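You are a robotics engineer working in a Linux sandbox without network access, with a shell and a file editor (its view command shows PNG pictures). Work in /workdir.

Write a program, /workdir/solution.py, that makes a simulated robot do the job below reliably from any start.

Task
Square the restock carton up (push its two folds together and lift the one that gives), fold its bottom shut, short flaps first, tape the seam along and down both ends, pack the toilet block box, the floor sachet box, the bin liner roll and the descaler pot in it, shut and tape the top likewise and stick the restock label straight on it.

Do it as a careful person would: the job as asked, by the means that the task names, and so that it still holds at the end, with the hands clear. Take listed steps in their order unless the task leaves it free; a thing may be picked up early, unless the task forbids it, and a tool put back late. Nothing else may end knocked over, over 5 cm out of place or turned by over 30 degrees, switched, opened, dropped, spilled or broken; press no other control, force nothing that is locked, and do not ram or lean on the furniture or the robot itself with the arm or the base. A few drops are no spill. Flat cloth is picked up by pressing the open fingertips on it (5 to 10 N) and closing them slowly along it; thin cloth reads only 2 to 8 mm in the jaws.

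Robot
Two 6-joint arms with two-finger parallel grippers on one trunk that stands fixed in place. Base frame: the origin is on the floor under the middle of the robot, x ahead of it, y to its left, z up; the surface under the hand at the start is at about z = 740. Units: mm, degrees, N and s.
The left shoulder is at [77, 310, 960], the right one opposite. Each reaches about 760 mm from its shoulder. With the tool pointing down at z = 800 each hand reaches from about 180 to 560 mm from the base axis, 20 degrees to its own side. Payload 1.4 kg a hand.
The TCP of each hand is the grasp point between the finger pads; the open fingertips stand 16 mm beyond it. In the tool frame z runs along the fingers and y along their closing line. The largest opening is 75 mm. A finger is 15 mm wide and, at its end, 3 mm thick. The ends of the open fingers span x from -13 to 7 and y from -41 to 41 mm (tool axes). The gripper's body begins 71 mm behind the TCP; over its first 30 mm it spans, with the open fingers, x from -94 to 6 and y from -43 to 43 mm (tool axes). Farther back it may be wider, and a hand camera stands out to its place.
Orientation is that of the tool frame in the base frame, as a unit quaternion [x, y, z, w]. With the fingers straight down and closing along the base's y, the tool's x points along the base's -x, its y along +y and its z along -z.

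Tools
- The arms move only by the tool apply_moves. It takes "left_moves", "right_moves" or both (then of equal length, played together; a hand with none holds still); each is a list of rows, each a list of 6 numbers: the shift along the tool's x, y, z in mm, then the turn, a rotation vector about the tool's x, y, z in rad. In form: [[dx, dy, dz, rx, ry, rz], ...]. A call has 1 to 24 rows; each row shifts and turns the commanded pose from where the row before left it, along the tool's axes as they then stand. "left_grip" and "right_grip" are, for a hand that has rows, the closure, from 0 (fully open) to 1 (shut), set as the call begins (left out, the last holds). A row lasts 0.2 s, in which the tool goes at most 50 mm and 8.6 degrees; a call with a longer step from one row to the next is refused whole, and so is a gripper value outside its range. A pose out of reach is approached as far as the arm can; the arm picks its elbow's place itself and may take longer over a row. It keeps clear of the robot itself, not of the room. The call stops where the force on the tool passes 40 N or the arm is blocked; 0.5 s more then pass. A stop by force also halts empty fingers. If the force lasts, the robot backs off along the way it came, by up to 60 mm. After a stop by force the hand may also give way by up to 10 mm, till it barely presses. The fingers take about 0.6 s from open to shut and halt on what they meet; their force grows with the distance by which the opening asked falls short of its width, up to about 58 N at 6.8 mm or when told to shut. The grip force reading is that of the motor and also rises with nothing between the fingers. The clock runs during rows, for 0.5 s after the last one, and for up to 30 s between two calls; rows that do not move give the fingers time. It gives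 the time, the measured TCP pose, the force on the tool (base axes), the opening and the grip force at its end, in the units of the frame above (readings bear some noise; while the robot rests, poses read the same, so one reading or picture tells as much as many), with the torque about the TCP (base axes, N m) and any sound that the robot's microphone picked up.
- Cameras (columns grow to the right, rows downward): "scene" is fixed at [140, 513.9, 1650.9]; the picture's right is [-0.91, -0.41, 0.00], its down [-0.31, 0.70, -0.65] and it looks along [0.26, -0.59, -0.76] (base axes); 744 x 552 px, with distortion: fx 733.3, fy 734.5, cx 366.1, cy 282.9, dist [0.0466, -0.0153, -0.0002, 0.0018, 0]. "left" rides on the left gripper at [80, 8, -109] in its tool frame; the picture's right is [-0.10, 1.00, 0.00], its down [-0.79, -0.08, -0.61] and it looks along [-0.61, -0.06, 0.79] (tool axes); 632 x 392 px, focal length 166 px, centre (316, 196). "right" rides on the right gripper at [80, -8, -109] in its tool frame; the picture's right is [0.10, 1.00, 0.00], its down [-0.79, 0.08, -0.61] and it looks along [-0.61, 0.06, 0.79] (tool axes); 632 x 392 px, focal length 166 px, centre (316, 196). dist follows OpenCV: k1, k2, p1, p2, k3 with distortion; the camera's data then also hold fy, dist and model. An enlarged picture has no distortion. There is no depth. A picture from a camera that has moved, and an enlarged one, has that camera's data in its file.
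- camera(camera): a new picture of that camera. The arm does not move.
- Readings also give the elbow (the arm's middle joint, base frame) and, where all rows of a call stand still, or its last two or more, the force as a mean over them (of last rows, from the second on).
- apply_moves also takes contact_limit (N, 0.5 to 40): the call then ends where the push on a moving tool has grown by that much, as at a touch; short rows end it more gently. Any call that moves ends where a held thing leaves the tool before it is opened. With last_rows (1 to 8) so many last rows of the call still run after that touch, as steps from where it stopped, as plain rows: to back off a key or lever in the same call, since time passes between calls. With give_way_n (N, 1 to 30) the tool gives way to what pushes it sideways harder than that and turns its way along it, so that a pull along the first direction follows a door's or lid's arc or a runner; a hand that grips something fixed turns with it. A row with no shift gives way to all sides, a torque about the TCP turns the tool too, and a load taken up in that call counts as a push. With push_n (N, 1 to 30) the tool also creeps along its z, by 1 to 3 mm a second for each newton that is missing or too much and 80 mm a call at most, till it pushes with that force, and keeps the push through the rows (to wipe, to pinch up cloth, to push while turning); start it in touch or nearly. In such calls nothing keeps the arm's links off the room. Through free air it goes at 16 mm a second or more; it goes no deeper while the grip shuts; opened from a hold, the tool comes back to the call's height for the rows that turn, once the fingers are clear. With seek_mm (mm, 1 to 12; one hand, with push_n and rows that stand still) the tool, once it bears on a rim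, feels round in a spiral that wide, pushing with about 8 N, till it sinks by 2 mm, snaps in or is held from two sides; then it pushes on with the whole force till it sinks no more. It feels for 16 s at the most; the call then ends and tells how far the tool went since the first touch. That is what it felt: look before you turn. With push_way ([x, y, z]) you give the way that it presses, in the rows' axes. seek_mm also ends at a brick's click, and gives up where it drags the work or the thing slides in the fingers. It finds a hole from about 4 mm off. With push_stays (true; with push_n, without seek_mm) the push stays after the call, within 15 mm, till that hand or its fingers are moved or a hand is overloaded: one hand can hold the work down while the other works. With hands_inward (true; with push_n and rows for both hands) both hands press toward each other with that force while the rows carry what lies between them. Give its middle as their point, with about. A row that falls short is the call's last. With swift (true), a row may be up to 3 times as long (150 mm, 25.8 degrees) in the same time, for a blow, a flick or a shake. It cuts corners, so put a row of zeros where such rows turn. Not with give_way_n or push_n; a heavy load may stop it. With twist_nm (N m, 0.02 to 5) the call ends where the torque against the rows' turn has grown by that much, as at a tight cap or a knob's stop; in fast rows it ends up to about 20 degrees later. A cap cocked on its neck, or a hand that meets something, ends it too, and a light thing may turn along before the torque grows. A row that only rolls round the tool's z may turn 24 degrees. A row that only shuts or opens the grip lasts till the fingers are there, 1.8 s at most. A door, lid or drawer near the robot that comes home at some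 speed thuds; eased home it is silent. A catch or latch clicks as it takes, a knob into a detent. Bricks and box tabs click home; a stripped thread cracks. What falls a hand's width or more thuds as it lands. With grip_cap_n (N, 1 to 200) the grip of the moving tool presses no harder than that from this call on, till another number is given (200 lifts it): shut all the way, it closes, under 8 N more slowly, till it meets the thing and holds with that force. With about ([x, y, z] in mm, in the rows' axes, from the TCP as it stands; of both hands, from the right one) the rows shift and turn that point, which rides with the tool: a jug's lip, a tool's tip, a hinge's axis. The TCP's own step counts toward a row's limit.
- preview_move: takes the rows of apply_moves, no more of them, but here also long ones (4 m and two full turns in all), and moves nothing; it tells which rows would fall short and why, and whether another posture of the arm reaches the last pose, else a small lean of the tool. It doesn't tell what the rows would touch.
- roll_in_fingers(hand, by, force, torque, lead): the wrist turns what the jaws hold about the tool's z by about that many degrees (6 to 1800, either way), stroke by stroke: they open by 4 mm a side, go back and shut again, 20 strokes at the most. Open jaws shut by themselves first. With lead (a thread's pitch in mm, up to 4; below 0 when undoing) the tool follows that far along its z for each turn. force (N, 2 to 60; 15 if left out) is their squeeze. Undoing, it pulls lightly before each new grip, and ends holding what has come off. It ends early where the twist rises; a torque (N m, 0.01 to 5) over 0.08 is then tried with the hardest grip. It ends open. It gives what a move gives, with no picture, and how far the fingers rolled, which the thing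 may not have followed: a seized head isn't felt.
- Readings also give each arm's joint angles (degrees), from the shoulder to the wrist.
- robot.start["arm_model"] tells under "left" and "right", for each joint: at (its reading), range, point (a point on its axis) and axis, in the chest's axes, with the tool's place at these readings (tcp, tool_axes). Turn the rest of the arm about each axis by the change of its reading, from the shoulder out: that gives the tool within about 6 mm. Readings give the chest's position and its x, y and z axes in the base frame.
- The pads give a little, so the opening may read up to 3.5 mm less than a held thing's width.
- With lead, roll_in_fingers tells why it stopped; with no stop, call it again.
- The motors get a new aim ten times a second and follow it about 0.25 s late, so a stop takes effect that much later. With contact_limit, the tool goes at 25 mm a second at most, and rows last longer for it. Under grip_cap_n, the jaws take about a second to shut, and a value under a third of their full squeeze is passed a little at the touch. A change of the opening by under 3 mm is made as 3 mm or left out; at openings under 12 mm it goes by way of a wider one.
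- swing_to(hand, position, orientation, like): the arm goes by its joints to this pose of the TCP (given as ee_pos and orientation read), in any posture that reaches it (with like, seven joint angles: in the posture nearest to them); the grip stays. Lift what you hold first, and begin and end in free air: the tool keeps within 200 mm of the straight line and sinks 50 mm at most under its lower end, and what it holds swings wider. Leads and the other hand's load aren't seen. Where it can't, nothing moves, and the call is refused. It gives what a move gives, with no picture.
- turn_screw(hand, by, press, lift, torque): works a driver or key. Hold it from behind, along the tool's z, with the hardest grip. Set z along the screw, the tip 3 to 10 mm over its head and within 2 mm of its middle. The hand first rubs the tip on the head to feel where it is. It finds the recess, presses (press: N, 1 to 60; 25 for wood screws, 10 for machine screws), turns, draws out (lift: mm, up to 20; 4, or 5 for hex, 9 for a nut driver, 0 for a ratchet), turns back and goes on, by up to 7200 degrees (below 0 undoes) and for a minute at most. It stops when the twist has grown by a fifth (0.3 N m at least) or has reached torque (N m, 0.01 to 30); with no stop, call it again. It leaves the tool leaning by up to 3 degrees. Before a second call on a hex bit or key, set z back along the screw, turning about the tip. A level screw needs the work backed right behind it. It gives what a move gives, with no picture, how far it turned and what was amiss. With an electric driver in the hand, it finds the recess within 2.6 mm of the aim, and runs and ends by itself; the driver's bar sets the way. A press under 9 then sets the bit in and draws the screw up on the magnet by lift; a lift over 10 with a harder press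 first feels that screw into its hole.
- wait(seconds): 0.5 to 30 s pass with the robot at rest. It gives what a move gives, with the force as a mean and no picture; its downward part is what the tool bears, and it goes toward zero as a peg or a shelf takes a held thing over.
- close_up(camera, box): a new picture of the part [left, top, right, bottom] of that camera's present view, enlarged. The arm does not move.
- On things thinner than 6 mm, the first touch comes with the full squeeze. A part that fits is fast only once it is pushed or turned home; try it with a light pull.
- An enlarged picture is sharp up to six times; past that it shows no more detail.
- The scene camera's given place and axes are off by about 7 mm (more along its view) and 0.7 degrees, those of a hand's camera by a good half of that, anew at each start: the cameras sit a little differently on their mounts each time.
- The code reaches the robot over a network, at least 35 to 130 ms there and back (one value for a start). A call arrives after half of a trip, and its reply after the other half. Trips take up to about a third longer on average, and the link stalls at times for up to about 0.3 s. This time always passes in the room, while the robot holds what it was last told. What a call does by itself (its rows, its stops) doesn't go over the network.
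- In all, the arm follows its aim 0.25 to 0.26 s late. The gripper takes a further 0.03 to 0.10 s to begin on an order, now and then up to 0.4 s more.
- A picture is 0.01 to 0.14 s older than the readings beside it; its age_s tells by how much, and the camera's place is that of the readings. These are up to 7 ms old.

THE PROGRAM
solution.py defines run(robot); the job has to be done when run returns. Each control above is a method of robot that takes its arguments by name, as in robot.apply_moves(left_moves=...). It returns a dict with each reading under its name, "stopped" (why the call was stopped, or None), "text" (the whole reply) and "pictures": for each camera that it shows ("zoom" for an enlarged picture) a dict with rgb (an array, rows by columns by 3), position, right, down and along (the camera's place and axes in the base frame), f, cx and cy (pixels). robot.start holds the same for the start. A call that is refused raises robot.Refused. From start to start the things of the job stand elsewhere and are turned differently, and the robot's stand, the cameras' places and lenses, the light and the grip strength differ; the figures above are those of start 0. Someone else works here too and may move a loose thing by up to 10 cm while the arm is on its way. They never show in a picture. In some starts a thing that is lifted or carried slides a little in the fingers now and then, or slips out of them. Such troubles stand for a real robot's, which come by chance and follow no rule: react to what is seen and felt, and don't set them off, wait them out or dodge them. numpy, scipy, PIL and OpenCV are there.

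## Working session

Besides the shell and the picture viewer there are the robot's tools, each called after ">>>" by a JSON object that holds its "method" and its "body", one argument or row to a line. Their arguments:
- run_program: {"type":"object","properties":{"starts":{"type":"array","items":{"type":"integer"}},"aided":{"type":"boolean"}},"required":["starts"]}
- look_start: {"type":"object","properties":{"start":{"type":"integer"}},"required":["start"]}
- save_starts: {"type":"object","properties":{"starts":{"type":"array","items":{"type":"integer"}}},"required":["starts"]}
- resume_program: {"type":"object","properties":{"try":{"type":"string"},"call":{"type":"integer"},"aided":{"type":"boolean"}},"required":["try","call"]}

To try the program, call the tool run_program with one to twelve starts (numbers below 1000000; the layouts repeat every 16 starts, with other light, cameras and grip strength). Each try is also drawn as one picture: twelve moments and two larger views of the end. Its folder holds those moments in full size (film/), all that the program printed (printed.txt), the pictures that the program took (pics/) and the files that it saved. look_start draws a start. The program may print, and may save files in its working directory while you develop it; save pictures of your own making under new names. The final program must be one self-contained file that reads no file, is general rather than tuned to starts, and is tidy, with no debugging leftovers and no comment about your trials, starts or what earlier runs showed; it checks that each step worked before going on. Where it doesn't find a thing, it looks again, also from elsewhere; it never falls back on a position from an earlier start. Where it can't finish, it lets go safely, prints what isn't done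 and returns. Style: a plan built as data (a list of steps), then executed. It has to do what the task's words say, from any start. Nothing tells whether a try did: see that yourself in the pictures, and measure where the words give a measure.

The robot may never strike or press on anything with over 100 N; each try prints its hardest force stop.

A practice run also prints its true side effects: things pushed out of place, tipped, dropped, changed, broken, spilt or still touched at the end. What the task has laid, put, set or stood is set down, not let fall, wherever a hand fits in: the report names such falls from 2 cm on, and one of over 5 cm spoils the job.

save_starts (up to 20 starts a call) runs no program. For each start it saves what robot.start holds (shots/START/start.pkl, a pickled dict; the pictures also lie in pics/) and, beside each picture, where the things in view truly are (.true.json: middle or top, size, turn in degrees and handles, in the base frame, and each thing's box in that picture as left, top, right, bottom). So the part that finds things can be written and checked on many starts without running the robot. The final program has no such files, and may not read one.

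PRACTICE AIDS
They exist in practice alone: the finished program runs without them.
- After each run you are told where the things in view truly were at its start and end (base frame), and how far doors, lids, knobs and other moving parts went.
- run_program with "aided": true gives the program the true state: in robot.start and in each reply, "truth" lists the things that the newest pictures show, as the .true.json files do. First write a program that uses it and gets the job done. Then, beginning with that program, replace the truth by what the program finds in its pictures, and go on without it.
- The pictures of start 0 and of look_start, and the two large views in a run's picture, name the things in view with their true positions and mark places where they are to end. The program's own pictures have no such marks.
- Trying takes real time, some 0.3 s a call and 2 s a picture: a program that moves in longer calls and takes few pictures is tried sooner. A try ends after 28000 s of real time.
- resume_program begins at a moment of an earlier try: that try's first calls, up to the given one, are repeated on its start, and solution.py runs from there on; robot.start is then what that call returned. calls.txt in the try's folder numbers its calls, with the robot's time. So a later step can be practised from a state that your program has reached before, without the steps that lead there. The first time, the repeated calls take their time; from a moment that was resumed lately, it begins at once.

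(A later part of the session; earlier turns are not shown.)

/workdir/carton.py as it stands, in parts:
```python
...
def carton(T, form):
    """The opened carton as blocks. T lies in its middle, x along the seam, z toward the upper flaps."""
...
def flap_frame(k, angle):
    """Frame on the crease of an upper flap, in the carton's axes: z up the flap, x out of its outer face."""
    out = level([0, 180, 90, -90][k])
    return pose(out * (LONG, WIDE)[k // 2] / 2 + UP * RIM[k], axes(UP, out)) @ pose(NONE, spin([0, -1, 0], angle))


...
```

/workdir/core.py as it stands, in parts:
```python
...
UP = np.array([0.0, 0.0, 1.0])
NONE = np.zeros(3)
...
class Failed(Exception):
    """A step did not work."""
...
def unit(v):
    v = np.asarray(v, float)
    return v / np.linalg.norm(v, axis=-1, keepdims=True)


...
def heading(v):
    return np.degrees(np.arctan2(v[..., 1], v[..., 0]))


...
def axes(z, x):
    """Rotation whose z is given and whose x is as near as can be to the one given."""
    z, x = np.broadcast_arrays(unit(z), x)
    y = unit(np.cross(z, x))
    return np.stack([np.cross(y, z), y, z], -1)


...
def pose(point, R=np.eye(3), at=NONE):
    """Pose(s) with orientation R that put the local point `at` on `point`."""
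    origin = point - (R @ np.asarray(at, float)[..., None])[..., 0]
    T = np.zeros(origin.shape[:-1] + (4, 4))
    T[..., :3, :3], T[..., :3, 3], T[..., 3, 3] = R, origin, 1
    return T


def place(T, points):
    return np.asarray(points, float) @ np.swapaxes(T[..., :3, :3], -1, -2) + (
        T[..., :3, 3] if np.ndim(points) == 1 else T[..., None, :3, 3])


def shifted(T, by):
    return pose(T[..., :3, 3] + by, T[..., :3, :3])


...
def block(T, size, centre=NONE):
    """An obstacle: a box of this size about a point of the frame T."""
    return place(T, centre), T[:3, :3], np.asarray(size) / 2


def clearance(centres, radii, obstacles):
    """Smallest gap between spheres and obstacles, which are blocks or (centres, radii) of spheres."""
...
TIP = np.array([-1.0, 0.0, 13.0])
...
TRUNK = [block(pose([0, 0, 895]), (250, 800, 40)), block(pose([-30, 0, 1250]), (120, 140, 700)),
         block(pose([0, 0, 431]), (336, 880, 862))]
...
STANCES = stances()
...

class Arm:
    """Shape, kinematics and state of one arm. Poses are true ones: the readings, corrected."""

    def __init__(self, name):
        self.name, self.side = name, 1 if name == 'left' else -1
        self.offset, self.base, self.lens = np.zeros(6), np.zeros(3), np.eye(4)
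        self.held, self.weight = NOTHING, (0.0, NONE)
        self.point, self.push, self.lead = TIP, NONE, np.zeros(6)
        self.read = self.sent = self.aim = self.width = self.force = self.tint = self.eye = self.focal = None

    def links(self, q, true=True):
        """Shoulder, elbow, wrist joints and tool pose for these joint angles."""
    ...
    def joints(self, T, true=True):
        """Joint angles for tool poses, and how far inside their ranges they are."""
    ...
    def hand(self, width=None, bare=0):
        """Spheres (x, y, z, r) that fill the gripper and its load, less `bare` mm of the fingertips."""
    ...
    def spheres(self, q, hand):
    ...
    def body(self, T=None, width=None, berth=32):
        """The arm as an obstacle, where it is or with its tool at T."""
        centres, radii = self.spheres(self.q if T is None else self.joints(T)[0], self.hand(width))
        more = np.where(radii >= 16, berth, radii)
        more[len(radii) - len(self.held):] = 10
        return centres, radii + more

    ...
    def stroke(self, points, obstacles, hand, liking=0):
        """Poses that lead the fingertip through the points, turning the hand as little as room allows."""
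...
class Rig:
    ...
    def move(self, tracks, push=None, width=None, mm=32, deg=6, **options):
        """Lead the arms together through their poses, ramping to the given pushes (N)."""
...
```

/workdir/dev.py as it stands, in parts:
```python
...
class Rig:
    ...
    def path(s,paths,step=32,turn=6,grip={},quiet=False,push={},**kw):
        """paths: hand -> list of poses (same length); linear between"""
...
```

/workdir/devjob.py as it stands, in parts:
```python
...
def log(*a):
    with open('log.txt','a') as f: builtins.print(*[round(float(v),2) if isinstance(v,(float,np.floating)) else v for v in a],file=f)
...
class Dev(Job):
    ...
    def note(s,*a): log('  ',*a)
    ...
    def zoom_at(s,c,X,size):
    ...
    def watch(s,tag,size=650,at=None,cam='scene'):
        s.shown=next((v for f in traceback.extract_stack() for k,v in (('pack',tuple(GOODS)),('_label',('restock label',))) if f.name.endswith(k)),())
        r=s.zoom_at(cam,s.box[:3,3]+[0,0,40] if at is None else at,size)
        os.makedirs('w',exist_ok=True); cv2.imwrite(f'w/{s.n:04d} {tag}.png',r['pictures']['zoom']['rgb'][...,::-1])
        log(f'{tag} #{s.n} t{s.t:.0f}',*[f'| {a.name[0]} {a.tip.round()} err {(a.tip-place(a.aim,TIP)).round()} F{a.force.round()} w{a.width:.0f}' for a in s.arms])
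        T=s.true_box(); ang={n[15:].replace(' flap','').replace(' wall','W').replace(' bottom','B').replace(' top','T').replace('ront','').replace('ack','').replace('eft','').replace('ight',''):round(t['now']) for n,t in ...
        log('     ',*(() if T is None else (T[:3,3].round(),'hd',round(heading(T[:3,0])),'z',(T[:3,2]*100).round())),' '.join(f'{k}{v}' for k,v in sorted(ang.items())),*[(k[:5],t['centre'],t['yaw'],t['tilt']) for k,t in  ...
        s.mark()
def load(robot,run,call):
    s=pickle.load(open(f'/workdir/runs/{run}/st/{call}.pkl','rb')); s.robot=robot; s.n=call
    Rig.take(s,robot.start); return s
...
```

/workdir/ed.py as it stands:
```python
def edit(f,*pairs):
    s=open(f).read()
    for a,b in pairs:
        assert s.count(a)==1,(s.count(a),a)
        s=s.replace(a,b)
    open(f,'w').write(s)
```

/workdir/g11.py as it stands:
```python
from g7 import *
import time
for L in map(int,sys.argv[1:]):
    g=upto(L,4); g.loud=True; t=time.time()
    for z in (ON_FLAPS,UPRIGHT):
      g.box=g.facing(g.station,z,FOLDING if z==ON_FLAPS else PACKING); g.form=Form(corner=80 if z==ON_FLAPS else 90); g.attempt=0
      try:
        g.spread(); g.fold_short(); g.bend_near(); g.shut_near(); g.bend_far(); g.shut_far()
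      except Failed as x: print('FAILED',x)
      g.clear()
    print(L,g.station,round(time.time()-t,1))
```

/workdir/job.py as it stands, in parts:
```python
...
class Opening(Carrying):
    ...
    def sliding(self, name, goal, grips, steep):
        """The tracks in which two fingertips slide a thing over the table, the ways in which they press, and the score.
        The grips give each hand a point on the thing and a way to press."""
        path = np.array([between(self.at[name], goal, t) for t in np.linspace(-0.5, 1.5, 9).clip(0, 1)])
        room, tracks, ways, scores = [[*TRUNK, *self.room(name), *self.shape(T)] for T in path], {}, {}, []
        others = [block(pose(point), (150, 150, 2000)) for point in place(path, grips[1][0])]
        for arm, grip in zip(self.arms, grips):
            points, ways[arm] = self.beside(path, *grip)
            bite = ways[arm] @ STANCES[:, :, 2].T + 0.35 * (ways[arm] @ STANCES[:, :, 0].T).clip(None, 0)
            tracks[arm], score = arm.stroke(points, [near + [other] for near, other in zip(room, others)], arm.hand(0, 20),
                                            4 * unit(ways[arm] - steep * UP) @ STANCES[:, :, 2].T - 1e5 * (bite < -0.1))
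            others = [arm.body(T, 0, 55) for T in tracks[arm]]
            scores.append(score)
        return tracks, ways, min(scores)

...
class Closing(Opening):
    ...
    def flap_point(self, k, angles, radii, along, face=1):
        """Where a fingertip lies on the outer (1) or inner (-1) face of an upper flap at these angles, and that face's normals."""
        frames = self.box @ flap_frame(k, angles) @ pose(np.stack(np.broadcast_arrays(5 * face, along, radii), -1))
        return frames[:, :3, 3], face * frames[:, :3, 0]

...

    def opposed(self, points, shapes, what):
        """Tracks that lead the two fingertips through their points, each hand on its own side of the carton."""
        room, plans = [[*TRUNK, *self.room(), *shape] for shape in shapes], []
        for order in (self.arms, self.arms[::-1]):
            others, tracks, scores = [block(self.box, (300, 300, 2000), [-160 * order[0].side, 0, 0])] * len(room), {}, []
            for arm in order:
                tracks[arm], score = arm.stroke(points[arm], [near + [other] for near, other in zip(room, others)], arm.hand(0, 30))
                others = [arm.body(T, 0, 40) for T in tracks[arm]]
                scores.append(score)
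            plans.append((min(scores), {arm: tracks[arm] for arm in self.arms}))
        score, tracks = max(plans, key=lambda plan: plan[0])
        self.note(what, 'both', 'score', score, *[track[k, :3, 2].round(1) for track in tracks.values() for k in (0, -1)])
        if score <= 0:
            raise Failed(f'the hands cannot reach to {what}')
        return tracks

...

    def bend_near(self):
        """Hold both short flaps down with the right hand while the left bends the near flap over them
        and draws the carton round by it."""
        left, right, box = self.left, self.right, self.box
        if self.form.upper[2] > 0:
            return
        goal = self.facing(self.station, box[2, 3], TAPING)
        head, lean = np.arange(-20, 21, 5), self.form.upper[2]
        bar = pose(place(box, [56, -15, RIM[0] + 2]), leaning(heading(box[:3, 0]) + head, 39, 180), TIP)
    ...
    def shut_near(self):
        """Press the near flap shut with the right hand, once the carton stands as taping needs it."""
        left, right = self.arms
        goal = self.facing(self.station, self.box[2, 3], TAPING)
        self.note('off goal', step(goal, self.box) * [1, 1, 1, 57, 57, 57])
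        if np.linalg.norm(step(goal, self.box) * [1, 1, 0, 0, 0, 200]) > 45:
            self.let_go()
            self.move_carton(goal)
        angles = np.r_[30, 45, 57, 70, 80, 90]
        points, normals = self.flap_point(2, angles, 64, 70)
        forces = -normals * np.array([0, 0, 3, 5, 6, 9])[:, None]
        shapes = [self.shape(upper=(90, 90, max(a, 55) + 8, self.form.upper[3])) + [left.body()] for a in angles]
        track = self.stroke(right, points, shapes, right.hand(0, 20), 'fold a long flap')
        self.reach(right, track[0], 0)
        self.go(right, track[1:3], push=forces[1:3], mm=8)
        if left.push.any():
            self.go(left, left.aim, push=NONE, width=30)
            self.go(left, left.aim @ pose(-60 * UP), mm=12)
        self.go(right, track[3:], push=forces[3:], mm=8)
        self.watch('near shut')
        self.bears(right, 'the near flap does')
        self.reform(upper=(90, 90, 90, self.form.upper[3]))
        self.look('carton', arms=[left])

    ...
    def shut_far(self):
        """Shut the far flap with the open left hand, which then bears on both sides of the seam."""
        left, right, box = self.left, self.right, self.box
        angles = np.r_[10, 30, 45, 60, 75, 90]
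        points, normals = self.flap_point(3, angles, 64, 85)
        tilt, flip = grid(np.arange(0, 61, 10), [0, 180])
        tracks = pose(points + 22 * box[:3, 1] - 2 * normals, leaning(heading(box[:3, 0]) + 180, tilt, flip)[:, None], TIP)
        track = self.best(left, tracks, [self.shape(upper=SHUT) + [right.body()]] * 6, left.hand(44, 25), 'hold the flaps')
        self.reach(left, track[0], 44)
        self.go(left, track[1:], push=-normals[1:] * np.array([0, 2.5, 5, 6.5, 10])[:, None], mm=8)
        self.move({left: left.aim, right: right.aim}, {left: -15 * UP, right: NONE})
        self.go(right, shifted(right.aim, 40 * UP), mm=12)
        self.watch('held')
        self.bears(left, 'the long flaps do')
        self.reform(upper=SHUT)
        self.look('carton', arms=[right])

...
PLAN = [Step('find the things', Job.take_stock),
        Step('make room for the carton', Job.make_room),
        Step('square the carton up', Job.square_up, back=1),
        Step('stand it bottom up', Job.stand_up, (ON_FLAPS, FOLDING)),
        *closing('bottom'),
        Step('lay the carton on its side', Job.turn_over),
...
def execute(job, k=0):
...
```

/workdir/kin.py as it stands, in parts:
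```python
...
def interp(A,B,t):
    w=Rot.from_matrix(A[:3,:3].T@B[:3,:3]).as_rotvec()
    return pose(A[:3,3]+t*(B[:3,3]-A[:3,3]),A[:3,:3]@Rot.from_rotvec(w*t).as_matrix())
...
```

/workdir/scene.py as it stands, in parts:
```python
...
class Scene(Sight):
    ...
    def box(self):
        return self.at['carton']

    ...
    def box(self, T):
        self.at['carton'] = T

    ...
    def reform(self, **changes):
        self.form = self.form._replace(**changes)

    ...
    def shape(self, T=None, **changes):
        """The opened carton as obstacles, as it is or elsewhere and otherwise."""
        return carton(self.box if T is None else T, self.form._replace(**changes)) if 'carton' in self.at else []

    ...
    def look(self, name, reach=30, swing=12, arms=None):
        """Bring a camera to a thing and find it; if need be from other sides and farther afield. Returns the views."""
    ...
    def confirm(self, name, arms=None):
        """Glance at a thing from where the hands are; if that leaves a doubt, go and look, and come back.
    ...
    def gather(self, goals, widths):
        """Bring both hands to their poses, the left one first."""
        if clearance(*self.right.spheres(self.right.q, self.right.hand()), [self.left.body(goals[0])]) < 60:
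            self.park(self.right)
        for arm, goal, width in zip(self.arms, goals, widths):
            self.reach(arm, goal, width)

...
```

View /workdir/v/a.png

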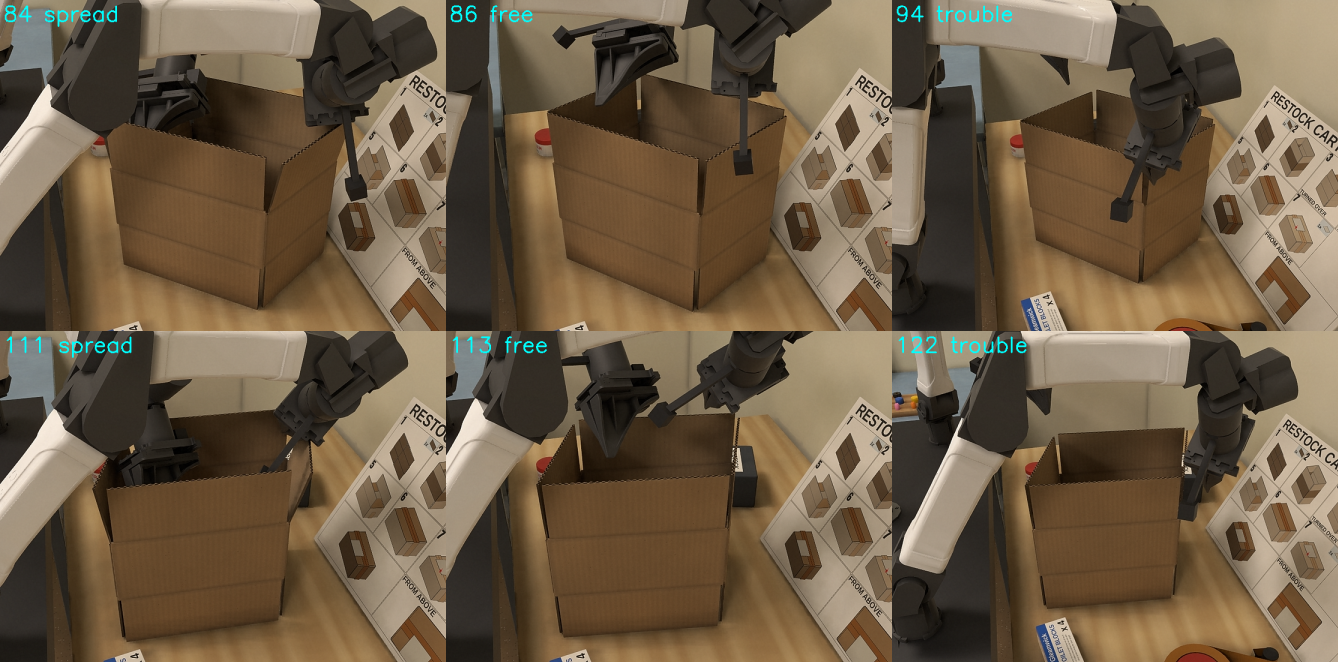

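```bash
cd /workdir; python3 - <<'E'
s=open('job.py').read()
a=s.index("    def opposed(self"); b=s.index("    def bend_near(self):")
new='''    def opposed(self, points, ways, shapes, what):
        """Tracks in which the two fingertips press these ways at their points, each hand on its own side of the carton."""
        room, plans = [[*TRUNK, *self.room(), *shape] for shape in shapes], []
        for order in (self.arms, self.arms[::-1]):
            others, tracks, scores = [block(self.box, (300, 300, 2000), [-160 * order[0].side, 0, 0])] * len(room), {}, []
            for arm in order:
                tracks[arm], score = arm.stroke(points[arm], [near + [other] for near, other in zip(room, others)], arm.hand(0, 30),
                                                12 * bite(ways[arm]).clip(None, 0.3))
                others = [arm.body(T, 0, 40) for T in tracks[arm]]
                scores.append(score)
            plans.append((min(scores), {arm: tracks[arm] for arm in self.arms}))
        score, tracks = max(plans, key=lambda plan: plan[0])
        self.note(what, 'both', 'score', score, *[(track[k, :3, 2].round(1), track[k, :3, 0].round(1)) for track in tracks.values() for k in (2, -1)])
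        if score <= 0:
            raise Failed(f'the hands cannot reach to {what}')
        self.gather([track[0] for track in tracks.values()], (0, 0))
        moved = self.confirm('carton')
        return {arm: moved @ track for arm, track in tracks.items()}

    def spread(self, most=45):
        """Bend the long flaps outward from within, both at once, so that the short ones pass between them."""
        if self.form.upper[0] > 30:
            return
        angles, lean, seam = np.r_[16, 16, 3, np.linspace(-12, -most, 4)], self.form.upper, self.box[:3, 0]
        points, ways = {}, {}
        for k, arm in zip((2, 3), self.arms):
            points[arm], ways[arm] = self.flap_point(k, angles, np.r_[115, [67] * 6], 5 - 0.7 * (90 - self.form.corner), -1)
        tracks = self.opposed(points, ways, [self.shape(upper=(*lean[:2], *[min(a, 0) - 5] * 2)) for a in angles], 'spread the long flaps')
        for part in (slice(0, 4), slice(4, 7)):
            self.move({arm: track[part] for arm, track in tracks.items()},
                  {arm: (way * np.interp(-angles, [0, 15], [0, 6])[:, None])[part] for arm, way in ways.items()}, mm=8)
            self.watch('spread')
        self.move({arm: [track[3], shifted(track[3], 45 * UP)] for arm, track in tracks.items()}, dict.fromkeys(self.arms, np.zeros((2, 3))), mm=14)
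        self.reform(upper=(*lean[:2], -12, -12))
        self.watch('free')

    def fold_short(self, bias=0.8):
        """Bend both short flaps in at once, so far that they spring back to lie nearly flat."""
        left, right = self.arms
        if self.form.upper[2] > 0:
            return
        angles, points, ways = np.r_[-15, np.linspace(0, 124, 10)], {}, {}
        for k, arm in enumerate(self.arms):
            points[arm], ways[arm] = self.flap_point(k, angles, np.interp(angles, [0, 90], [70, 64]), bias * (90 - self.form.corner))
        shapes = [self.shape(upper=(max(a, 0) + 10, max(a, 0) + 10, 0, 0), corner=90) for a in angles]
        tracks, forces = self.opposed(points, ways, shapes, 'fold the short flaps'), np.interp(angles, [0, 15, 60, 100], [0, 3.5, 7, 5])[:, None]
        for part in (slice(0, 4), slice(4, 6), slice(6, None)):
            self.move({arm: track[part] for arm, track in tracks.items()}, {arm: (way * forces)[part] for arm, way in ways.items()}, mm=8)
            self.watch('short in')
            lag = np.linalg.norm(left.tip - right.tip) - np.linalg.norm(place(left.aim, TIP) - place(right.aim, TIP))
            self.note('lag', lag)
            if lag > 30:
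                raise Failed('a short flap is caught')
        tips = place(np.linalg.inv(self.box), [left.tip, right.tip])
        self.move({arm: shifted(arm.aim, 75 * UP + 10 * arm.side * self.box[:3, 0]) for arm in self.arms}, dict.fromkeys(self.arms, NONE), mm=15)
        self.reform(upper=(65, 65, *self.form.upper[2:]), corner=90)
        self.watch('free')
        self.note('short flaps', tips.ravel())
        if tips[:, 2].max() > TOP:
            raise Failed('a short flap has not gone down')
        self.look('carton')

'''
s=s[:a]+new+s[b:]
open('job.py','w').write(s)
from ed import edit
edit('job.py',("""and that face's normals.\"\"\"
        frames = self.box @ flap_frame(k, angles) @ pose(np.stack(np.broadcast_arrays(5 * face, along, radii), -1))
        return frames[:, :3, 3], face * frames[:, :3, 0]""","""and the ways in which it presses.\"\"\"
        frames = self.box @ flap_frame(k, angles) @ pose(np.stack(np.broadcast_arrays(5 * face, along, radii), -1))
        return frames[:, :3, 3], -face * frames[:, :3, 0]"""),
("""        points, normals = self.flap_point(2, angles, 64, 70)
        forces = -normals *""","""        points, ways = self.flap_point(2, angles, 64, 70)
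        forces = ways *"""),
("points, normals = self.flap_point(3, angles, 64, 85)","points, ways = self.flap_point(3, angles, 64, 85)"),
("- 2 * normals, leaning","+ 2 * ways, leaning"),("push=-normals[1:] *","push=ways[1:] *"),
("""            bite = ways[arm] @ STANCES[:, :, 2].T + 0.35 * (ways[arm] @ STANCES[:, :, 0].T).clip(None, 0)
""",""),("- 1e5 * (bite < -0.1))","- 1e5 * (bite(ways[arm]) < -0.1))"))
edit('core.py',("""

class Arm:
""","""

def bite(ways):
    \"\"\"How far each stance has the fingertip ahead of the finger's flank when it presses these ways.\"\"\"
    return ways @ STANCES[:, :, 2].T + 0.35 * (ways @ STANCES[:, :, 0].T).clip(None, 0)


class Arm:
"""))
E
grep -n normals job.py; python3 g11.py 0 | grep  -e both -e FAIL | cut -c1-330 | sed 's/array//g'
cat > solution.py <<'E'
import os,sys; os.environ['OMP_NUM_THREADS']=os.environ['OPENBLAS_NUM_THREADS']='1'; sys.path.insert(0,'/workdir')
from devjob import *
cv2.setNumThreads(1)
@guard
def run(robot):
    j=load(robot,'064_start14',77); j.most=0; del PLAN[11:]; execute(j,5)
E
```

```text
   spread the long flaps both score -0.5052534739176432 (([-0.3, -0.8, -0.5]), ([-0.9,  0.1,  0.4])) (([ 0.1, -0.6, -0.8]), ([-0.9, -0.4,  0.2])) (([ 0.5,  0.5, -0.7]), ([-0.9,  0.3, -0.4])) (([ 0.5,  0.5, -0.7]), ([-0.9,  0.3, -0.4]))
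FAILED the hands cannot reach to spread the long flaps
   spread the long flaps both score -1.1318387985229492 (([-0.2, -0.7, -0.7]), ([-0.9, -0.2,  0.5])) (([-0.2, -0.7, -0.7]), ([-0.9, -0.2,  0.5])) (([ 0.5,  0.9, -0.1]), ([-0.6,  0.2, -0.8])) (([ 0.5,  0.7, -0.5]), ([-0.7,  0. , -0.7]))
FAILED the hands cannot reach to spread the long flaps
```

```bash
cd /workdir; python3 - <<'E'
from ed import edit
edit('job.py',("12 * bite(ways[arm]).clip(None, 0.3))","keen * bite(ways[arm]).clip(None, 0.3))"),("def opposed(self, points, ways, shapes, what):","def opposed(self, points, ways, shapes, what, keen=8):"),
("for a in angles], 'spread the long flaps')","for a in angles], 'spread the long flaps', 1)"),("5 - 0.7 * (90 - self.form.corner), -1)","10 - 0.7 * (90 - self.form.corner), -1)"))
E
python3 g11.py 0 | grep  -e both -e FAIL | cut -c1-330 | sed 's/array//g'
cat > solution.py <<'E'
import os,sys; os.environ['OMP_NUM_THREADS']=os.environ['OPENBLAS_NUM_THREADS']='1'; sys.path.insert(0,'/workdir')
from devjob import *
cv2.setNumThreads(1)
@guard
def run(robot):
    j=load(robot,'064_start14',77); j.most=0; del PLAN[7:]; execute(j,6)
E
```

```text
   spread the long flaps both score 0.6551431959411768 (([-0.1, -0.6, -0.8]), ([-0.8, -0.4,  0.4])) (([-0.1, -0.6, -0.8]), ([-0.8, -0.4,  0.4])) (([ 0.3,  0.7, -0.7]), ([-0.9, -0.1, -0.5])) (([ 0.3,  0.7, -0.7]), ([-0.9, -0.1, -0.5]))
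   fold the short flaps both score 0.9173574447631836 (([ 0.3, -0.7, -0.7]), ([-0.8,  0.2, -0.6])) (([ 0.2, -0.3, -0.9]), ([-0.9,  0.3, -0.3])) (([ 0.3,  0.7, -0.7]), ([-0.1, -0.7, -0.7])) (([ 0.3,  0.5, -0.8]), ([-0.2, -0.8, -0.6]))
   spread the long flaps both score 0.49888356526692706 (([-0.1, -0.9, -0.5]), ([-0.9, -0.1,  0.4])) (([-0.2, -0.7, -0.7]), ([-0.9, -0.2,  0.5])) (([ 0.3,  0.7, -0.7]), ([-0.9, -0.1, -0.5])) (([ 0.3,  0.8, -0.5]), ([-0.8, -0. , -0.6]))
   fold the short flaps both score 0.935237725575765 (([ 0.1, -0.6, -0.8]), ([-0.1,  0.8, -0.6])) (([ 0.1, -0.6, -0.8]), ([-0.1,  0.8, -0.6])) (([ 0.2,  0.7, -0.7]), ([-0.5, -0.5, -0.7])) (([ 0.3,  0.5, -0.8]), ([-0.6, -0.6, -0.6]))
```

>>> {"method": "resume_program", "body": {
  "try": "064_start14",
  "call": 77,
  "aided": true
}}

```text
start 14: the program ran to its end; ended at 185 s after 11 calls; force stops 0; side effects: restock carton left bottom is still touched; restock carton back bottom is still touched; restock carton right bottom is still touched; restock carton front bottom is still touched; picture: runs/066_start14/film.png
truly, at the start (base frame, mm): restock carton middle [373.0, -67.0, 742.0], turned -66.0 degrees; toilet block box middle [300.0, 134.0, 760.0], turned -165.0 degrees; restock carton inside top [332.0, -85.0, 828.0], turned -66.0 degrees; floor sachet box middle [419.0, 158.0, 758.0], turned -141.0 degrees; bin liner roll middle [518.0, 317.0, 758.0], turned 11.0 degrees; descaler pot middle [269.0, 247.0, 760.0], turned -105.0 degrees; restock label middle [583.0, 125.0, 815.0], turned -106.0 degrees; restock carton left bottom flap middle [277.0, -71.0, 749.0], turned to 0.0 degrees (shut 90.0, open 0.0); restock carton front bottom flap middle [287.0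, -105.0, 742.0], turned to 0.0 degrees (shut 90.0, open 0.0); restock carton left wall middle [359.0, -35.0, 749.0], turned to 2.0 degrees (shut 90.0, open 0.0); restock carton left top flap middle [441.0, 2.0, 749.0], turned to 0.0 degrees (shut 90.0, open 0.0); restock carton front top flap middle [459.0, -29.0, 742.0], turned to 0.0 degrees (shut 90.0, open 0.0); restock carton back bottom flap middle [356.0, -260.0, 752.0], turned to 0.0 degrees (shut 90.0, open 0.0); restock carton back wall middle [442.0, -222.0, 752.0], turned to 178.0 degrees (shut 90.0, open 0.0); restock carton right bottom flap middle [374.0, -291.0, 745.0], turned to -0.0 degrees (shut 90.0, open 0.0); restock carton right wall middle [456.0, -254.0, 745.0], turned to 2.0 degrees (shut 90.0, open 0.0)
truly, at the end (base frame, mm): restock carton middle [385.0, -98.0, 877.0], turned -42.0 degrees; toilet block box middle [258.0, -322.0, 760.0], turned 99.0 degrees; floor sachet box middle [493.0, 203.0, 758.0], turned 60.0 degrees; bin liner roll middle [518.0, 317.0, 758.0], turned 11.0 degrees; descaler pot middle [269.0, 247.0, 760.0], turned -105.0 degrees; restock label middle [583.0, 125.0, 815.0], turned -106.0 degrees; restock carton left bottom flap middle [372.0, -57.0, 966.0], turned to 2.5 degrees (shut 90.0, open 0.0); restock carton left wall middle [372.0, -56.0, 877.0], turned to 13.0 degrees (shut 90.0, open 0.0); restock carton front bottom flap middle [384.0, -99.0, 971.0], turned to -1.8 degrees (shut 90.0, open 0.0); restock carton back wall middle [535.0, -179.0, 876.0], turned to 167.0 degrees (shut 90.0, open 0.0); restock carton right wall middle [548.0, -221.0, 877.0], turned to 13.0 degrees (shut 90.0, open 0.0); restock carton right bottom flap middle [549.0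, -219.0, 967.0], turned to 2.2 degrees (shut 90.0, open 0.0); restock carton back bottom flap middle [539.0, -175.0, 970.0], turned to -5.4 degrees (shut 90.0, open 0.0); restock carton right top flap middle [547.0, -222.0, 787.0], turned to -0.0 degrees (shut 90.0, open 0.0); restock carton back top flap middle [535.0, -180.0, 783.0], turned to 0.1 degrees (shut 90.0, open 0.0); restock carton left top flap middle [372.0, -57.0, 787.0], turned to -0.0 degrees (shut 90.0, open 0.0)
truly, parts that move: restock carton left bottom flap turns from 90 (shut) to 0 (open) degrees: 0 at the start, 0 to 4.4 on the way, 2.5 at the end; restock carton front bottom flap turns from 90 (shut) to 0 (open) degrees: 0 at the start, -1.8 to 0.3 on the way, -1.8 at the end; restock carton left wall turns from 90 (shut) to 0 (open) degrees: 2 at the start, 2 to 78.3 on the way, 13 at the end; restock carton left top flap turns from 90 (shut) to 0 (open) degrees: 0 at the start, 0 to 0 on the way, -0 at the end; restock carton front top flap turns from 90 (shut) to 0 (open) degrees: 0 at the start, -0.5 to 1.4 on the way, -0.5 at the end; restock carton back bottom flap turns from 90 (shut) to 0 (open) degrees: 0 at the start, -5.4 to 0 on the way, -5.4 at the end; restock carton back wall turns from 90 (shut) to 0 (open) degrees: 178 at the start, 101.7 to 178 on the way, 167 at the end; restock carton right bottom flap turns from 90 (shut) to 0 (open) degrees: -0 at the start, -0 to 2.2 on the way, 2.2 at the end
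```

```bash
cd /workdir; cat runs/066_start14/log.txt | cut -c1-260| sed 's/array//g'
```

```text
##### 6 fold the short bottom flaps in t 163.6 call 77 cpu 0 real 1
   fold the short flaps both score 0.89 (([ 0.3, -0.5, -0.8]), ([-0.7,  0.4, -0.5])) (([ 0.2, -0.3, -0.9]), ([-0.8,  0.5, -0.4])) (([ 0.3,  0.7, -0.7]), ([-0.5, -0.5, -0.7])) (([ 0.3,  0.5, -0.8]), ([-0.6, -0.6, -0.6]))
  see 7 carton 2 [ 433. -129.  876.] 97 [70. 33.] ERR [ 2.  2. -0.] 0.0
short in #83 t179 | l [407. -44. 981.] err [-4. -5. -5.] F[-3.  5. -1.] w0 | r [ 455. -215.  986.] err [-1.  6.  1.] F[ 7. -4.  3.] w0
      [ 458. -130.  875.] hd 113 z [  -4.    4. -100.] bB-1 bW138 fB-2 fT0 lB4 lT0 lW42 rB2 rW42
   lag -9.83
short in #85 t181 | l [406. -64. 946.] err [ -7.  -1. -19.] F[-2.  3.  2.] w0 | r [ 442. -194.  956.] err [-11.   2.  -9.] F[ 2. -3.  1.] w0
      [ 435. -128.  875.] hd 113 z [  -3.    6. -100.] bB-1 bW154 fB-1 fT0 lB2 lT0 lW26 rB2 rW26
   lag -3.6
short in #87 t184 | l [421. -60. 917.] err [ 7.  7. 26.] F[-9.  8.  7.] w0 | r [ 455. -213.  881.] err [  3. -21. -10.] F[ 0. -2.  3.] w0
      [ 466. -149.  875.] hd 115 z [  1. -10. -99.] bB-5 bT0 bW167 fB-2 lB2 lW13 rB2 rT0 rW13
   lag 30.31
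PRINT Could not fold the short bottom flaps in: a short flap is caught.
!!!!! TROUBLE Failed('a short flap is caught') [728, 401]
trouble #88 t184 | l [421. -60. 917.] err [ 7.  7. 26.] F[-9.  8.  7.] w0 | r [ 455. -213.  881.] err [  3. -21. -10.] F[ 0. -2.  3.] w0
      [ 466. -149.  875.] hd 115 z [  1. -10. -99.] bB-5 bT0 bW167 fB-2 lB2 lW13 rB2 rT0 rW13
ailed: a short flap is caught

During handling of the above exception, another exception occurred:

Traceback (most recent call last):
  File "/workdir/devjob.py", line 103, in run
    try: f(robot)
         ~^^^^^^^
  File "solution.py", line 6, in run
    j=load(robot,'064_start14',77); j.most=0; del PLAN[7:]; execute(j,6)
                                                            ~~~~~~~^^^^^
  File "/workdir/job.py", line 732, in execute
    job.trouble(trouble)
    ~~~~~~~~~~~^^^^^^^^^
  File "/workdir/devjob.py", line 23, in trouble
    if s.troubles>getattr(s,'most',6): raise SystemError('enough')
                                       ^^^^^^^^^^^^^^^^^^^^^^^^^^^
SystemError: enough
```

```bash
cd /workdir; cat > solution.py <<'E'
import os,sys; os.environ['OMP_NUM_THREADS']=os.environ['OPENBLAS_NUM_THREADS']='1'; sys.path.insert(0,'/workdir')
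from devjob import *
import job
cv2.setNumThreads(1)
def truth(j):
    j.watch('t'); j.zoom_at('scene',j.box[:3,3],900); t=j.truth
    g=lambda n:np.array(t[f'restock carton {n}']['pivot']) if f'restock carton {n}' in t else None
    l,r=g('left bottom flap'),g('right bottom flap')
    x=(l-r)*[1,1,0]; x*=np.sign(x@j.box[:3,0])
    j.box=pose([*((l+r)/2)[:2],ON_FLAPS],axes(UP,x)); j.reform(corner=t['restock carton right wall']['now'])
    log('   box',j.box[:3,3],heading(x),j.form.corner)
X,Y,Z=[STANCES[:,:,k].T for k in range(3)]
V={'plus x':lambda w:-3*np.abs(w@Y)-3*np.abs(w@Z-.55)-3*(w@X<0),
   'minus x':lambda w:-3*np.abs(w@Y)-3*np.abs(w@Z-.8)-3*(w@X>0),
   'end on':lambda w:3*(w@Z-1),
   'shell':lambda w:-3*np.abs(w@X)-3*np.abs(w@Z-.55)}
@guard
def run(robot):
    j=load(robot,'064_start14',77); j.confirm=lambda *a:np.eye(4)
    Dev.mark=lambda *a:None
    for name,f in V.items():
        log('=====',name); truth(j)
        job.bite=f
        angles,points,ways=np.r_[-18,0,6,12],{},{}
        for k,arm in enumerate(j.arms): points[arm],ways[arm]=j.flap_point(k,angles,70,10)
        try: tracks=j.opposed(points,ways,[j.shape(upper=(10,10,0,0),corner=90)]*4,name,30)
        except Failed as e: log(e); continue
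        for arm in j.arms: log('   way in tool',ways[arm][1]@tracks[arm][1,:3,:3]*10)
        j.move(tracks,{a:w*np.array([0,0,1.2,2.4])[:,None] for a,w in ways.items()},mm=6)
        j.watch(name)
        j.move({a:t[::-1] for a,t in tracks.items()},{a:np.zeros((4,3)) for a in j.arms},mm=8)
        j.move({a:shifted(a.aim,50*UP) for a in j.arms})
E
sed -i 's/keen \* bite(ways\[arm\]).clip(None, 0.3))/keen * bite(ways[arm]).clip(None, 0.3))/' job.py
```

```text
(no output)
```

>>> {"method": "resume_program", "body": {
  "try": "064_start14",
  "call": 77,
  "aided": true
}}

```text
start 14: the program ran to its end; ended at 251 s after 37 calls; force stops 0; side effects: none; picture: runs/067_start14/film.png
truly, at the start (base frame, mm): restock carton middle [373.0, -67.0, 742.0], turned -66.0 degrees; toilet block box middle [300.0, 134.0, 760.0], turned -165.0 degrees; restock carton inside top [332.0, -85.0, 828.0], turned -66.0 degrees; floor sachet box middle [419.0, 158.0, 758.0], turned -141.0 degrees; bin liner roll middle [518.0, 317.0, 758.0], turned 11.0 degrees; descaler pot middle [269.0, 247.0, 760.0], turned -105.0 degrees; restock label middle [583.0, 125.0, 815.0], turned -106.0 degrees; restock carton left bottom flap middle [277.0, -71.0, 749.0], turned to 0.0 degrees (shut 90.0, open 0.0); restock carton front bottom flap middle [287.0, -105.0, 742.0], turned to 0.0 degrees (shut 90.0, open 0.0); restock carton left wall middle [359.0, -35.0, 749.0], turned to 2.0 degrees (shut 90.0, open 0.0); restock carton left top flap middle [441.0, 2.0, 749.0], turned to 0.0 degrees (shut 90.0, open 0.0); restock carton front top flap middle [459.0, -29.0, 742.0], turned to 0.0 degrees (shut 90.0, open 0.0); restock carton back bottom flap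 middle [356.0, -260.0, 752.0], turned to 0.0 degrees (shut 90.0, open 0.0); restock carton back wall middle [442.0, -222.0, 752.0], turned to 178.0 degrees (shut 90.0, open 0.0); restock carton right bottom flap middle [374.0, -291.0, 745.0], turned to -0.0 degrees (shut 90.0, open 0.0); restock carton right wall middle [456.0, -254.0, 745.0], turned to 2.0 degrees (shut 90.0, open 0.0)
truly, at the end (base frame, mm): restock carton middle [393.0, -189.0, 876.0], turned -8.0 degrees; toilet block box middle [258.0, -322.0, 760.0], turned 99.0 degrees; floor sachet box middle [493.0, 203.0, 758.0], turned 60.0 degrees; bin liner roll middle [518.0, 317.0, 758.0], turned 11.0 degrees; descaler pot middle [269.0, 247.0, 760.0], turned -105.0 degrees; restock label middle [583.0, 125.0, 815.0], turned -106.0 degrees; restock carton right bottom flap middle [562.0, -135.0, 966.0], turned to 1.5 degrees (shut 90.0, open 0.0); restock carton left bottom flap middle [323.0, -99.0, 966.0], turned to 1.5 degrees (shut 90.0, open 0.0); restock carton back bottom flap middle [492.0, -45.0, 970.0], turned to -1.5 degrees (shut 90.0, open 0.0); restock carton right wall middle [563.0, -136.0, 876.0], turned to 63.0 degrees (shut 90.0, open 0.0); restock carton left wall middle [322.0, -99.0, 876.0], turned to 63.0 degrees (shut 90.0, open 0.0); restock carton front bottom flap middle [393.0, -189.0, 970.0], turned to -0.8 degrees (shut 90.0, open 0.0); restock carton back wall middle [492.0, -46.0, 876.0], turned to 117.0 degrees (shut 90.0, open 0.0); restock carton right top flap middle [562.0, -135.0, 787.0], turned to 0.8 degrees (shut 90.0, open 0.0); restock carton left top flap middle [322.0, -99.0, 787.0], turned to -0.0 degrees (shut 90.0, open 0.0); carton leaflet middle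 [727.0, -260.0, 873.0], turned -88.0 degrees
truly, parts that move: restock carton left bottom flap turns from 90 (shut) to 0 (open) degrees: 0 at the start, 0 to 6.2 on the way, 1.5 at the end; restock carton front bottom flap turns from 90 (shut) to 0 (open) degrees: 0 at the start, -0.8 to 0.3 on the way, -0.8 at the end; restock carton left wall turns from 90 (shut) to 0 (open) degrees: 2 at the start, 2 to 78.3 on the way, 63 at the end; restock carton left top flap turns from 90 (shut) to 0 (open) degrees: 0 at the start, 0 to 0 on the way, -0 at the end; restock carton front top flap turns from 90 (shut) to 0 (open) degrees: 0 at the start, 0 to 1.4 on the way, 1.1 at the end; restock carton back bottom flap turns from 90 (shut) to 0 (open) degrees: 0 at the start, -1.9 to 0 on the way, -1.5 at the end; restock carton back wall turns from 90 (shut) to 0 (open) degrees: 178 at the start, 101.7 to 178 on the way, 117 at the end; restock carton right bottom flap turns from 90 (shut) to 0 (open) degrees: -0 at the start, -0 to 8.4 on the way, 1.5 at the end
```

```bash
cd /workdir; cat runs/067_start14/log.txt | cut -c1-200| sed 's/array//g' | grep -v -e "^t #" -e score
```

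```text
===== plus x
      [ 430. -129.  876.] hd 95 z [  -2.    1. -100.] bB0 bW102 fB0 fT1 lB0 lT0 lW78 rB0 rW78
   box [ 431.5 -131.5  876. ] 99.19 78.3
   way in tool [8.4 0.3 5.4]
   way in tool [8. 0. 6.]
plus x #84 t181 | l [402. -27. 987.] err [-2. -3. -5.] F[-2.  3.  2.] w0 | r [ 457. -237.  990.] err [-2.  1. -2.] F[ 5. -3.  2.] w0
      [ 428. -131.  876.] hd 118 z [  -0.   -0. -100.] bB0 bW121 fB0 lB4 lT0 lW59 rB5 rT0 rW59
===== minus x
      [ 428. -131.  876.] hd 118 z [  -0.   -0. -100.] bB0 bW121 fB0 lB2 lT0 lW59 rB1 rT0 rW59
   box [ 428.  -131.5  876. ] 123.43 59.2
   way in tool [-5.7  0.2  8.2]
   way in tool [-8.   3.3  5.1]
minus x #93 t203 | l [363. -47. 991.] err [ 4. -2. -1.] F[-7.  6. -2.] w0 | r [ 491. -214.  990.] err [-6.  4. -2.] F[-1. -2. -1.] w0
      [ 432. -127.  876.] hd 141 z [   0.    0. -100.] bB0 bW125 fB0 lB3 lT0 lW55 rB3 rT0 rW55
===== end on
      [ 432. -128.  876.] hd 141 z [   0.    0. -100.] bB0 bW123 fB0 lB1 lT0 lW57 rB1 rT0 rW57
   box [ 432.  -127.5  876. ] 147.29 56.7
   way in tool [-0.7  0.9  9.9]
   way in tool [ 4.  -8.4  3.8]
end on #103 t229 | l [334. -76. 990.] err [-0. -0. -2.] F[-4.  5.  0.] w0 | r [ 531. -181.  989.] err [ 1. -2. -3.] F[-9.  2. -0.] w0
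      [ 449. -112.  876.] hd 154 z [  -0.   -0. -100.] bB-1 bW120 fB0 lB5 lT0 lW60 rB5 rT1 rW60
===== shell
      [ 449. -112.  876.] hd 154 z [  -0.   -0. -100.] bB-1 bW120 fB0 lB1 lT0 lW60 rB1 rT1 rW60
   box [ 449. -112.  876.] 159.78 60.5
   way in tool [-0.   8.4  5.5]
   way in tool [ 0.  10.  -0.1]
shell #112 t247 | l [342. -81. 992.] err [ 0.  3. -0.] F[-6.  9. -4.] w0 | r [ 559. -142.  990.] err [ 3. -2. -2.] F[12.  1.  3.] w0
      [ 444. -118.  876.] hd 164 z [   0.    0. -100.] bB-2 bW117 fB-1 lB6 lT0 lW63 rB8 rT1 rW63
```

```bash
cd /workdir
cat > solution.py <<'E'
import os,sys; os.environ['OMP_NUM_THREADS']=os.environ['OPENBLAS_NUM_THREADS']='1'; sys.path.insert(0,'/workdir')
from devjob import *
import job
cv2.setNumThreads(1)
def truth(j):
    j.zoom_at('scene',j.box[:3,3],900); t=j.truth
    g=lambda n:np.array(t[f'restock carton {n}']['pivot']) if f'restock carton {n}' in t else None
    l,r=g('left bottom flap'),g('right bottom flap')
    x=(l-r)*[1,1,0]; x*=np.sign(x@j.box[:3,0])
    j.box=pose([*((l+r)/2)[:2],ON_FLAPS],axes(UP,x)); j.reform(corner=t['restock carton right wall']['now'])
    log('   box',j.box[:3,3],heading(x),j.form.corner)
X,Y,Z=[STANCES[:,:,k].T for k in range(3)]
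@guard
def run(robot):
    j=load(robot,'064_start14',77)
    Dev.mark=lambda *a:None
    truth(j); W=36
    angles=np.r_[0,0,6,12,np.linspace(24,124,9)]; tracks={}; ways={}
    for k,arm in enumerate(j.arms):
        pts,ways[arm]=j.flap_point(k,angles,np.r_[120,np.interp(angles[1:],[0,90],[68,66])],14)
        pts=pts+3*ways[arm]; pts[:2]-=ways[arm][:2]*np.array([[14],[10]])
        inward=ways[arm][0]
        z=unit(.55*inward-.8*UP+.28*np.array([1,0,0]))
        best=[]
        for f in (1,-1):
            R=axes(z,f*np.cross(inward,UP)); s=np.sign(R[:,1]@inward)
            T=pose(pts,R,TIP+[0,-s*W/2,0]); best.append((arm.joints(T)[1].min(),T,s))
        room,tracks[arm],s=max(best,key=lambda b:b[0]); log(arm.name,room,tracks[arm][0,:3,0])
    log('gap',[round(float(clearance(*j.right.spheres(j.right.joints(b)[0],j.right.hand(W)),[j.left.body(a,W,0)]))) for a,b in zip(*tracks.values())])
    j.gather([t[0] for t in tracks.values()],(W,W))
    F=np.interp(angles,[0,15,60,100],[0,3.5,7,5])[:,None]
    for part in (slice(0,4),slice(4,6),slice(6,9),slice(9,None)):
        j.move({a:t[part] for a,t in tracks.items()},{a:(w*F)[part] for a,w in ways.items()},mm=7)
        j.watch('in'); truth(j)
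        if j.form.corner<65: return
    j.move({a:shifted(a.aim,75*UP) for a in j.arms},dict.fromkeys(j.arms,NONE)); j.watch('free')
E
```

```text
(no output)
```

>>> {"method": "resume_program", "body": {
  "try": "064_start14",
  "call": 77,
  "aided": true
}}

```text
start 14: the program ran to its end; ended at 185 s after 17 calls; force stops 0; side effects: restock carton right bottom is still touched; picture: runs/068_start14/film.png
truly, at the start (base frame, mm): restock carton middle [373.0, -67.0, 742.0], turned -66.0 degrees; toilet block box middle [300.0, 134.0, 760.0], turned -165.0 degrees; restock carton inside top [332.0, -85.0, 828.0], turned -66.0 degrees; floor sachet box middle [419.0, 158.0, 758.0], turned -141.0 degrees; bin liner roll middle [518.0, 317.0, 758.0], turned 11.0 degrees; descaler pot middle [269.0, 247.0, 760.0], turned -105.0 degrees; restock label middle [583.0, 125.0, 815.0], turned -106.0 degrees; restock carton left bottom flap middle [277.0, -71.0, 749.0], turned to 0.0 degrees (shut 90.0, open 0.0); restock carton front bottom flap middle [287.0, -105.0, 742.0], turned to 0.0 degrees (shut 90.0, open 0.0); restock carton left wall middle [359.0, -35.0, 749.0], turned to 2.0 degrees (shut 90.0, open 0.0); restock carton left top flap middle [441.0, 2.0, 749.0], turned to 0.0 degrees (shut 90.0, open 0.0); restock carton front top flap middle [459.0, -29.0, 742.0], turned to 0.0 degrees (shut 90.0, open 0.0); restock carton back bottom flap middle [356.0, -260.0, 752.0], turned to 0.0 degrees (shut 90.0, open 0.0); restock carton back wall middle [442.0, -222.0, 752.0], turned to 178.0 degrees (shut 90.0, open 0.0); restock carton right bottom flap middle [374.0, -291.0, 745.0], turned to -0.0 degrees (shut 90.0,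 open 0.0); restock carton right wall middle [456.0, -254.0, 745.0], turned to 2.0 degrees (shut 90.0, open 0.0)
truly, at the end (base frame, mm): restock carton middle [343.0, -137.0, 876.0], turned -81.0 degrees; toilet block box middle [258.0, -322.0, 760.0], turned 99.0 degrees; restock carton inside top [429.0, -123.0, 921.0], turned -81.0 degrees; floor sachet box middle [493.0, 203.0, 758.0], turned 60.0 degrees; bin liner roll middle [518.0, 317.0, 758.0], turned 11.0 degrees; descaler pot middle [269.0, 247.0, 760.0], turned -105.0 degrees; restock label middle [583.0, 125.0, 815.0], turned -106.0 degrees; restock carton right bottom flap middle [445.0, -210.0, 945.0], turned to 59.6 degrees (shut 90.0, open 0.0); restock carton left bottom flap middle [415.0, -46.0, 939.0], turned to 68.9 degrees (shut 90.0, open 0.0); restock carton front bottom flap middle [343.0, -137.0, 970.0], turned to -1.1 degrees (shut 90.0, open 0.0); restock carton back bottom flap middle [517.0, -116.0, 970.0], turned to -1.0 degrees (shut 90.0, open 0.0); restock carton right wall middle [449.0, -247.0, 876.0], turned to 87.4 degrees (shut 90.0, open 0.0); restock carton left wall middle [410.0, -6.0, 876.0], turned to 87.4 degrees (shut 90.0, open 0.0); restock carton back wall middle [516.0, -117.0, 876.0], turned to 92.6 degrees (shut 90.0, open 0.0); restock carton right top flap middle [449.0, -247.0, 787.0], turned to -0.0 degrees (shut 90.0, open 0.0); restock carton left top flap middle [410.0, -6.0, 787.0], turned to -0.0 degrees (shut 90.0, open 0.0)
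truly, parts that move: restock carton left bottom flap turns from 90 (shut) to 0 (open) degrees: 0 at the start, 0 to 124.7 on the way, 68.9 at the end; restock carton front bottom flap turns from 90 (shut) to 0 (open) degrees: 0 at the start, -4.5 to 0.3 on the way, -1.1 at the end; restock carton left wall turns from 90 (shut) to 0 (open) degrees: 2 at the start, 2 to 87.8 on the way, 87.4 at the end; restock carton left top flap turns from 90 (shut) to 0 (open) degrees: 0 at the start, 0 to 0 on the way, -0 at the end; restock carton front top flap turns from 90 (shut) to 0 (open) degrees: 0 at the start, 0 to 3 on the way, 3 at the end; restock carton back bottom flap turns from 90 (shut) to 0 (open) degrees: 0 at the start, -1 to 0 on the way, -1 at the end; restock carton back wall turns from 90 (shut) to 0 (open) degrees: 178 at the start, 92.2 to 178 on the way, 92.6 at the end; restock carton right bottom flap turns from 90 (shut) to 0 (open) degrees: -0 at the start, -0 to 108.1 on the way, 59.6 at the end
```

```bash
cd /workdir; cat runs/068_start14/log.txt | cut -c1-200| sed 's/array//g' | grep -v -e "^t #" -e score
```

```text
   box [ 431.5 -131.5  876. ] 99.19 78.3
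left 35.45 [-0.9 -0.3 -0.2]
right -0.05 [-1.  -0.  -0.2]
gap [203, 195, 161, 148, 121, 96, 75, 59, 48, 44, 44, 50, 62]
in #82 t175 | l [401. -38. 999.] err [-2.  3. -1.] F[-2.  6.  0.] w36 | r [ 464. -225.  998.] err [ 4. -4. -1.] F[ 5. -4.  1.] w36
      [ 432. -132.  876.] hd 99 z [  -0.   -0. -100.] bB0 bW94 fB0 lB10 lT0 lW86 rB11 rT0 rW86
   box [ 432.5 -132.   876. ] 99.69 85.8
in #85 t177 | l [405. -68. 986.] err [-2. -0. -3.] F[-3.  6.  2.] w36 | r [ 461. -199.  986.] err [ 5. -4. -1.] F[ 5. -4.  3.] w36
      [ 434. -133.  876.] hd 99 z [   0.    0. -100.] bB0 bW93 fB0 lB40 lT0 lW87 rB38 rT0 rW87
   box [ 433.5 -133.   876. ] 99.69 87.1
in #88 t180 | l [407. -88. 937.] err [ -4.   4. -16.] F[-2.  1.  4.] w36 | r [ 455. -176.  946.] err [ 3. -6. -6.] F[ 4. -4.  5.] w36
      [ 432. -133.  876.] hd 99 z [   0.    0. -100.] bB-1 bW92 fB-2 lB94 lT0 lW88 rB84 rT0 rW88
   box [ 432. -133.  876.] 99.46 87.7
in #91 t183 | l [408. -86. 902.] err [-2. -1.  4.] F[-0. -4. 10.] w36 | r [ 448. -180.  918.] err [-5. -2. 21.] F[ 3.  1. 17.] w36
      [ 429. -133.  876.] hd 99 z [  -1.    0. -100.] bB-1 bW92 fB-4 fT3 lB125 lT0 lW88 rB108 rW88
   box [ 430.  -133.5  876. ] 99.42 87.8
free #94 t185 | l [408. -85. 971.] err [-2. -0. -2.] F[-1.  0. -4.] w36 | r [ 454. -179.  972.] err [ 1. -1. -0.] F[-4.  1. -3.] w36
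      [ 430. -127.  876.] hd 99 z [   0.    0. -100.] bB-1 bW93 fB-1 lB69 lT0 lW87 rB60 rT0 rW87
```

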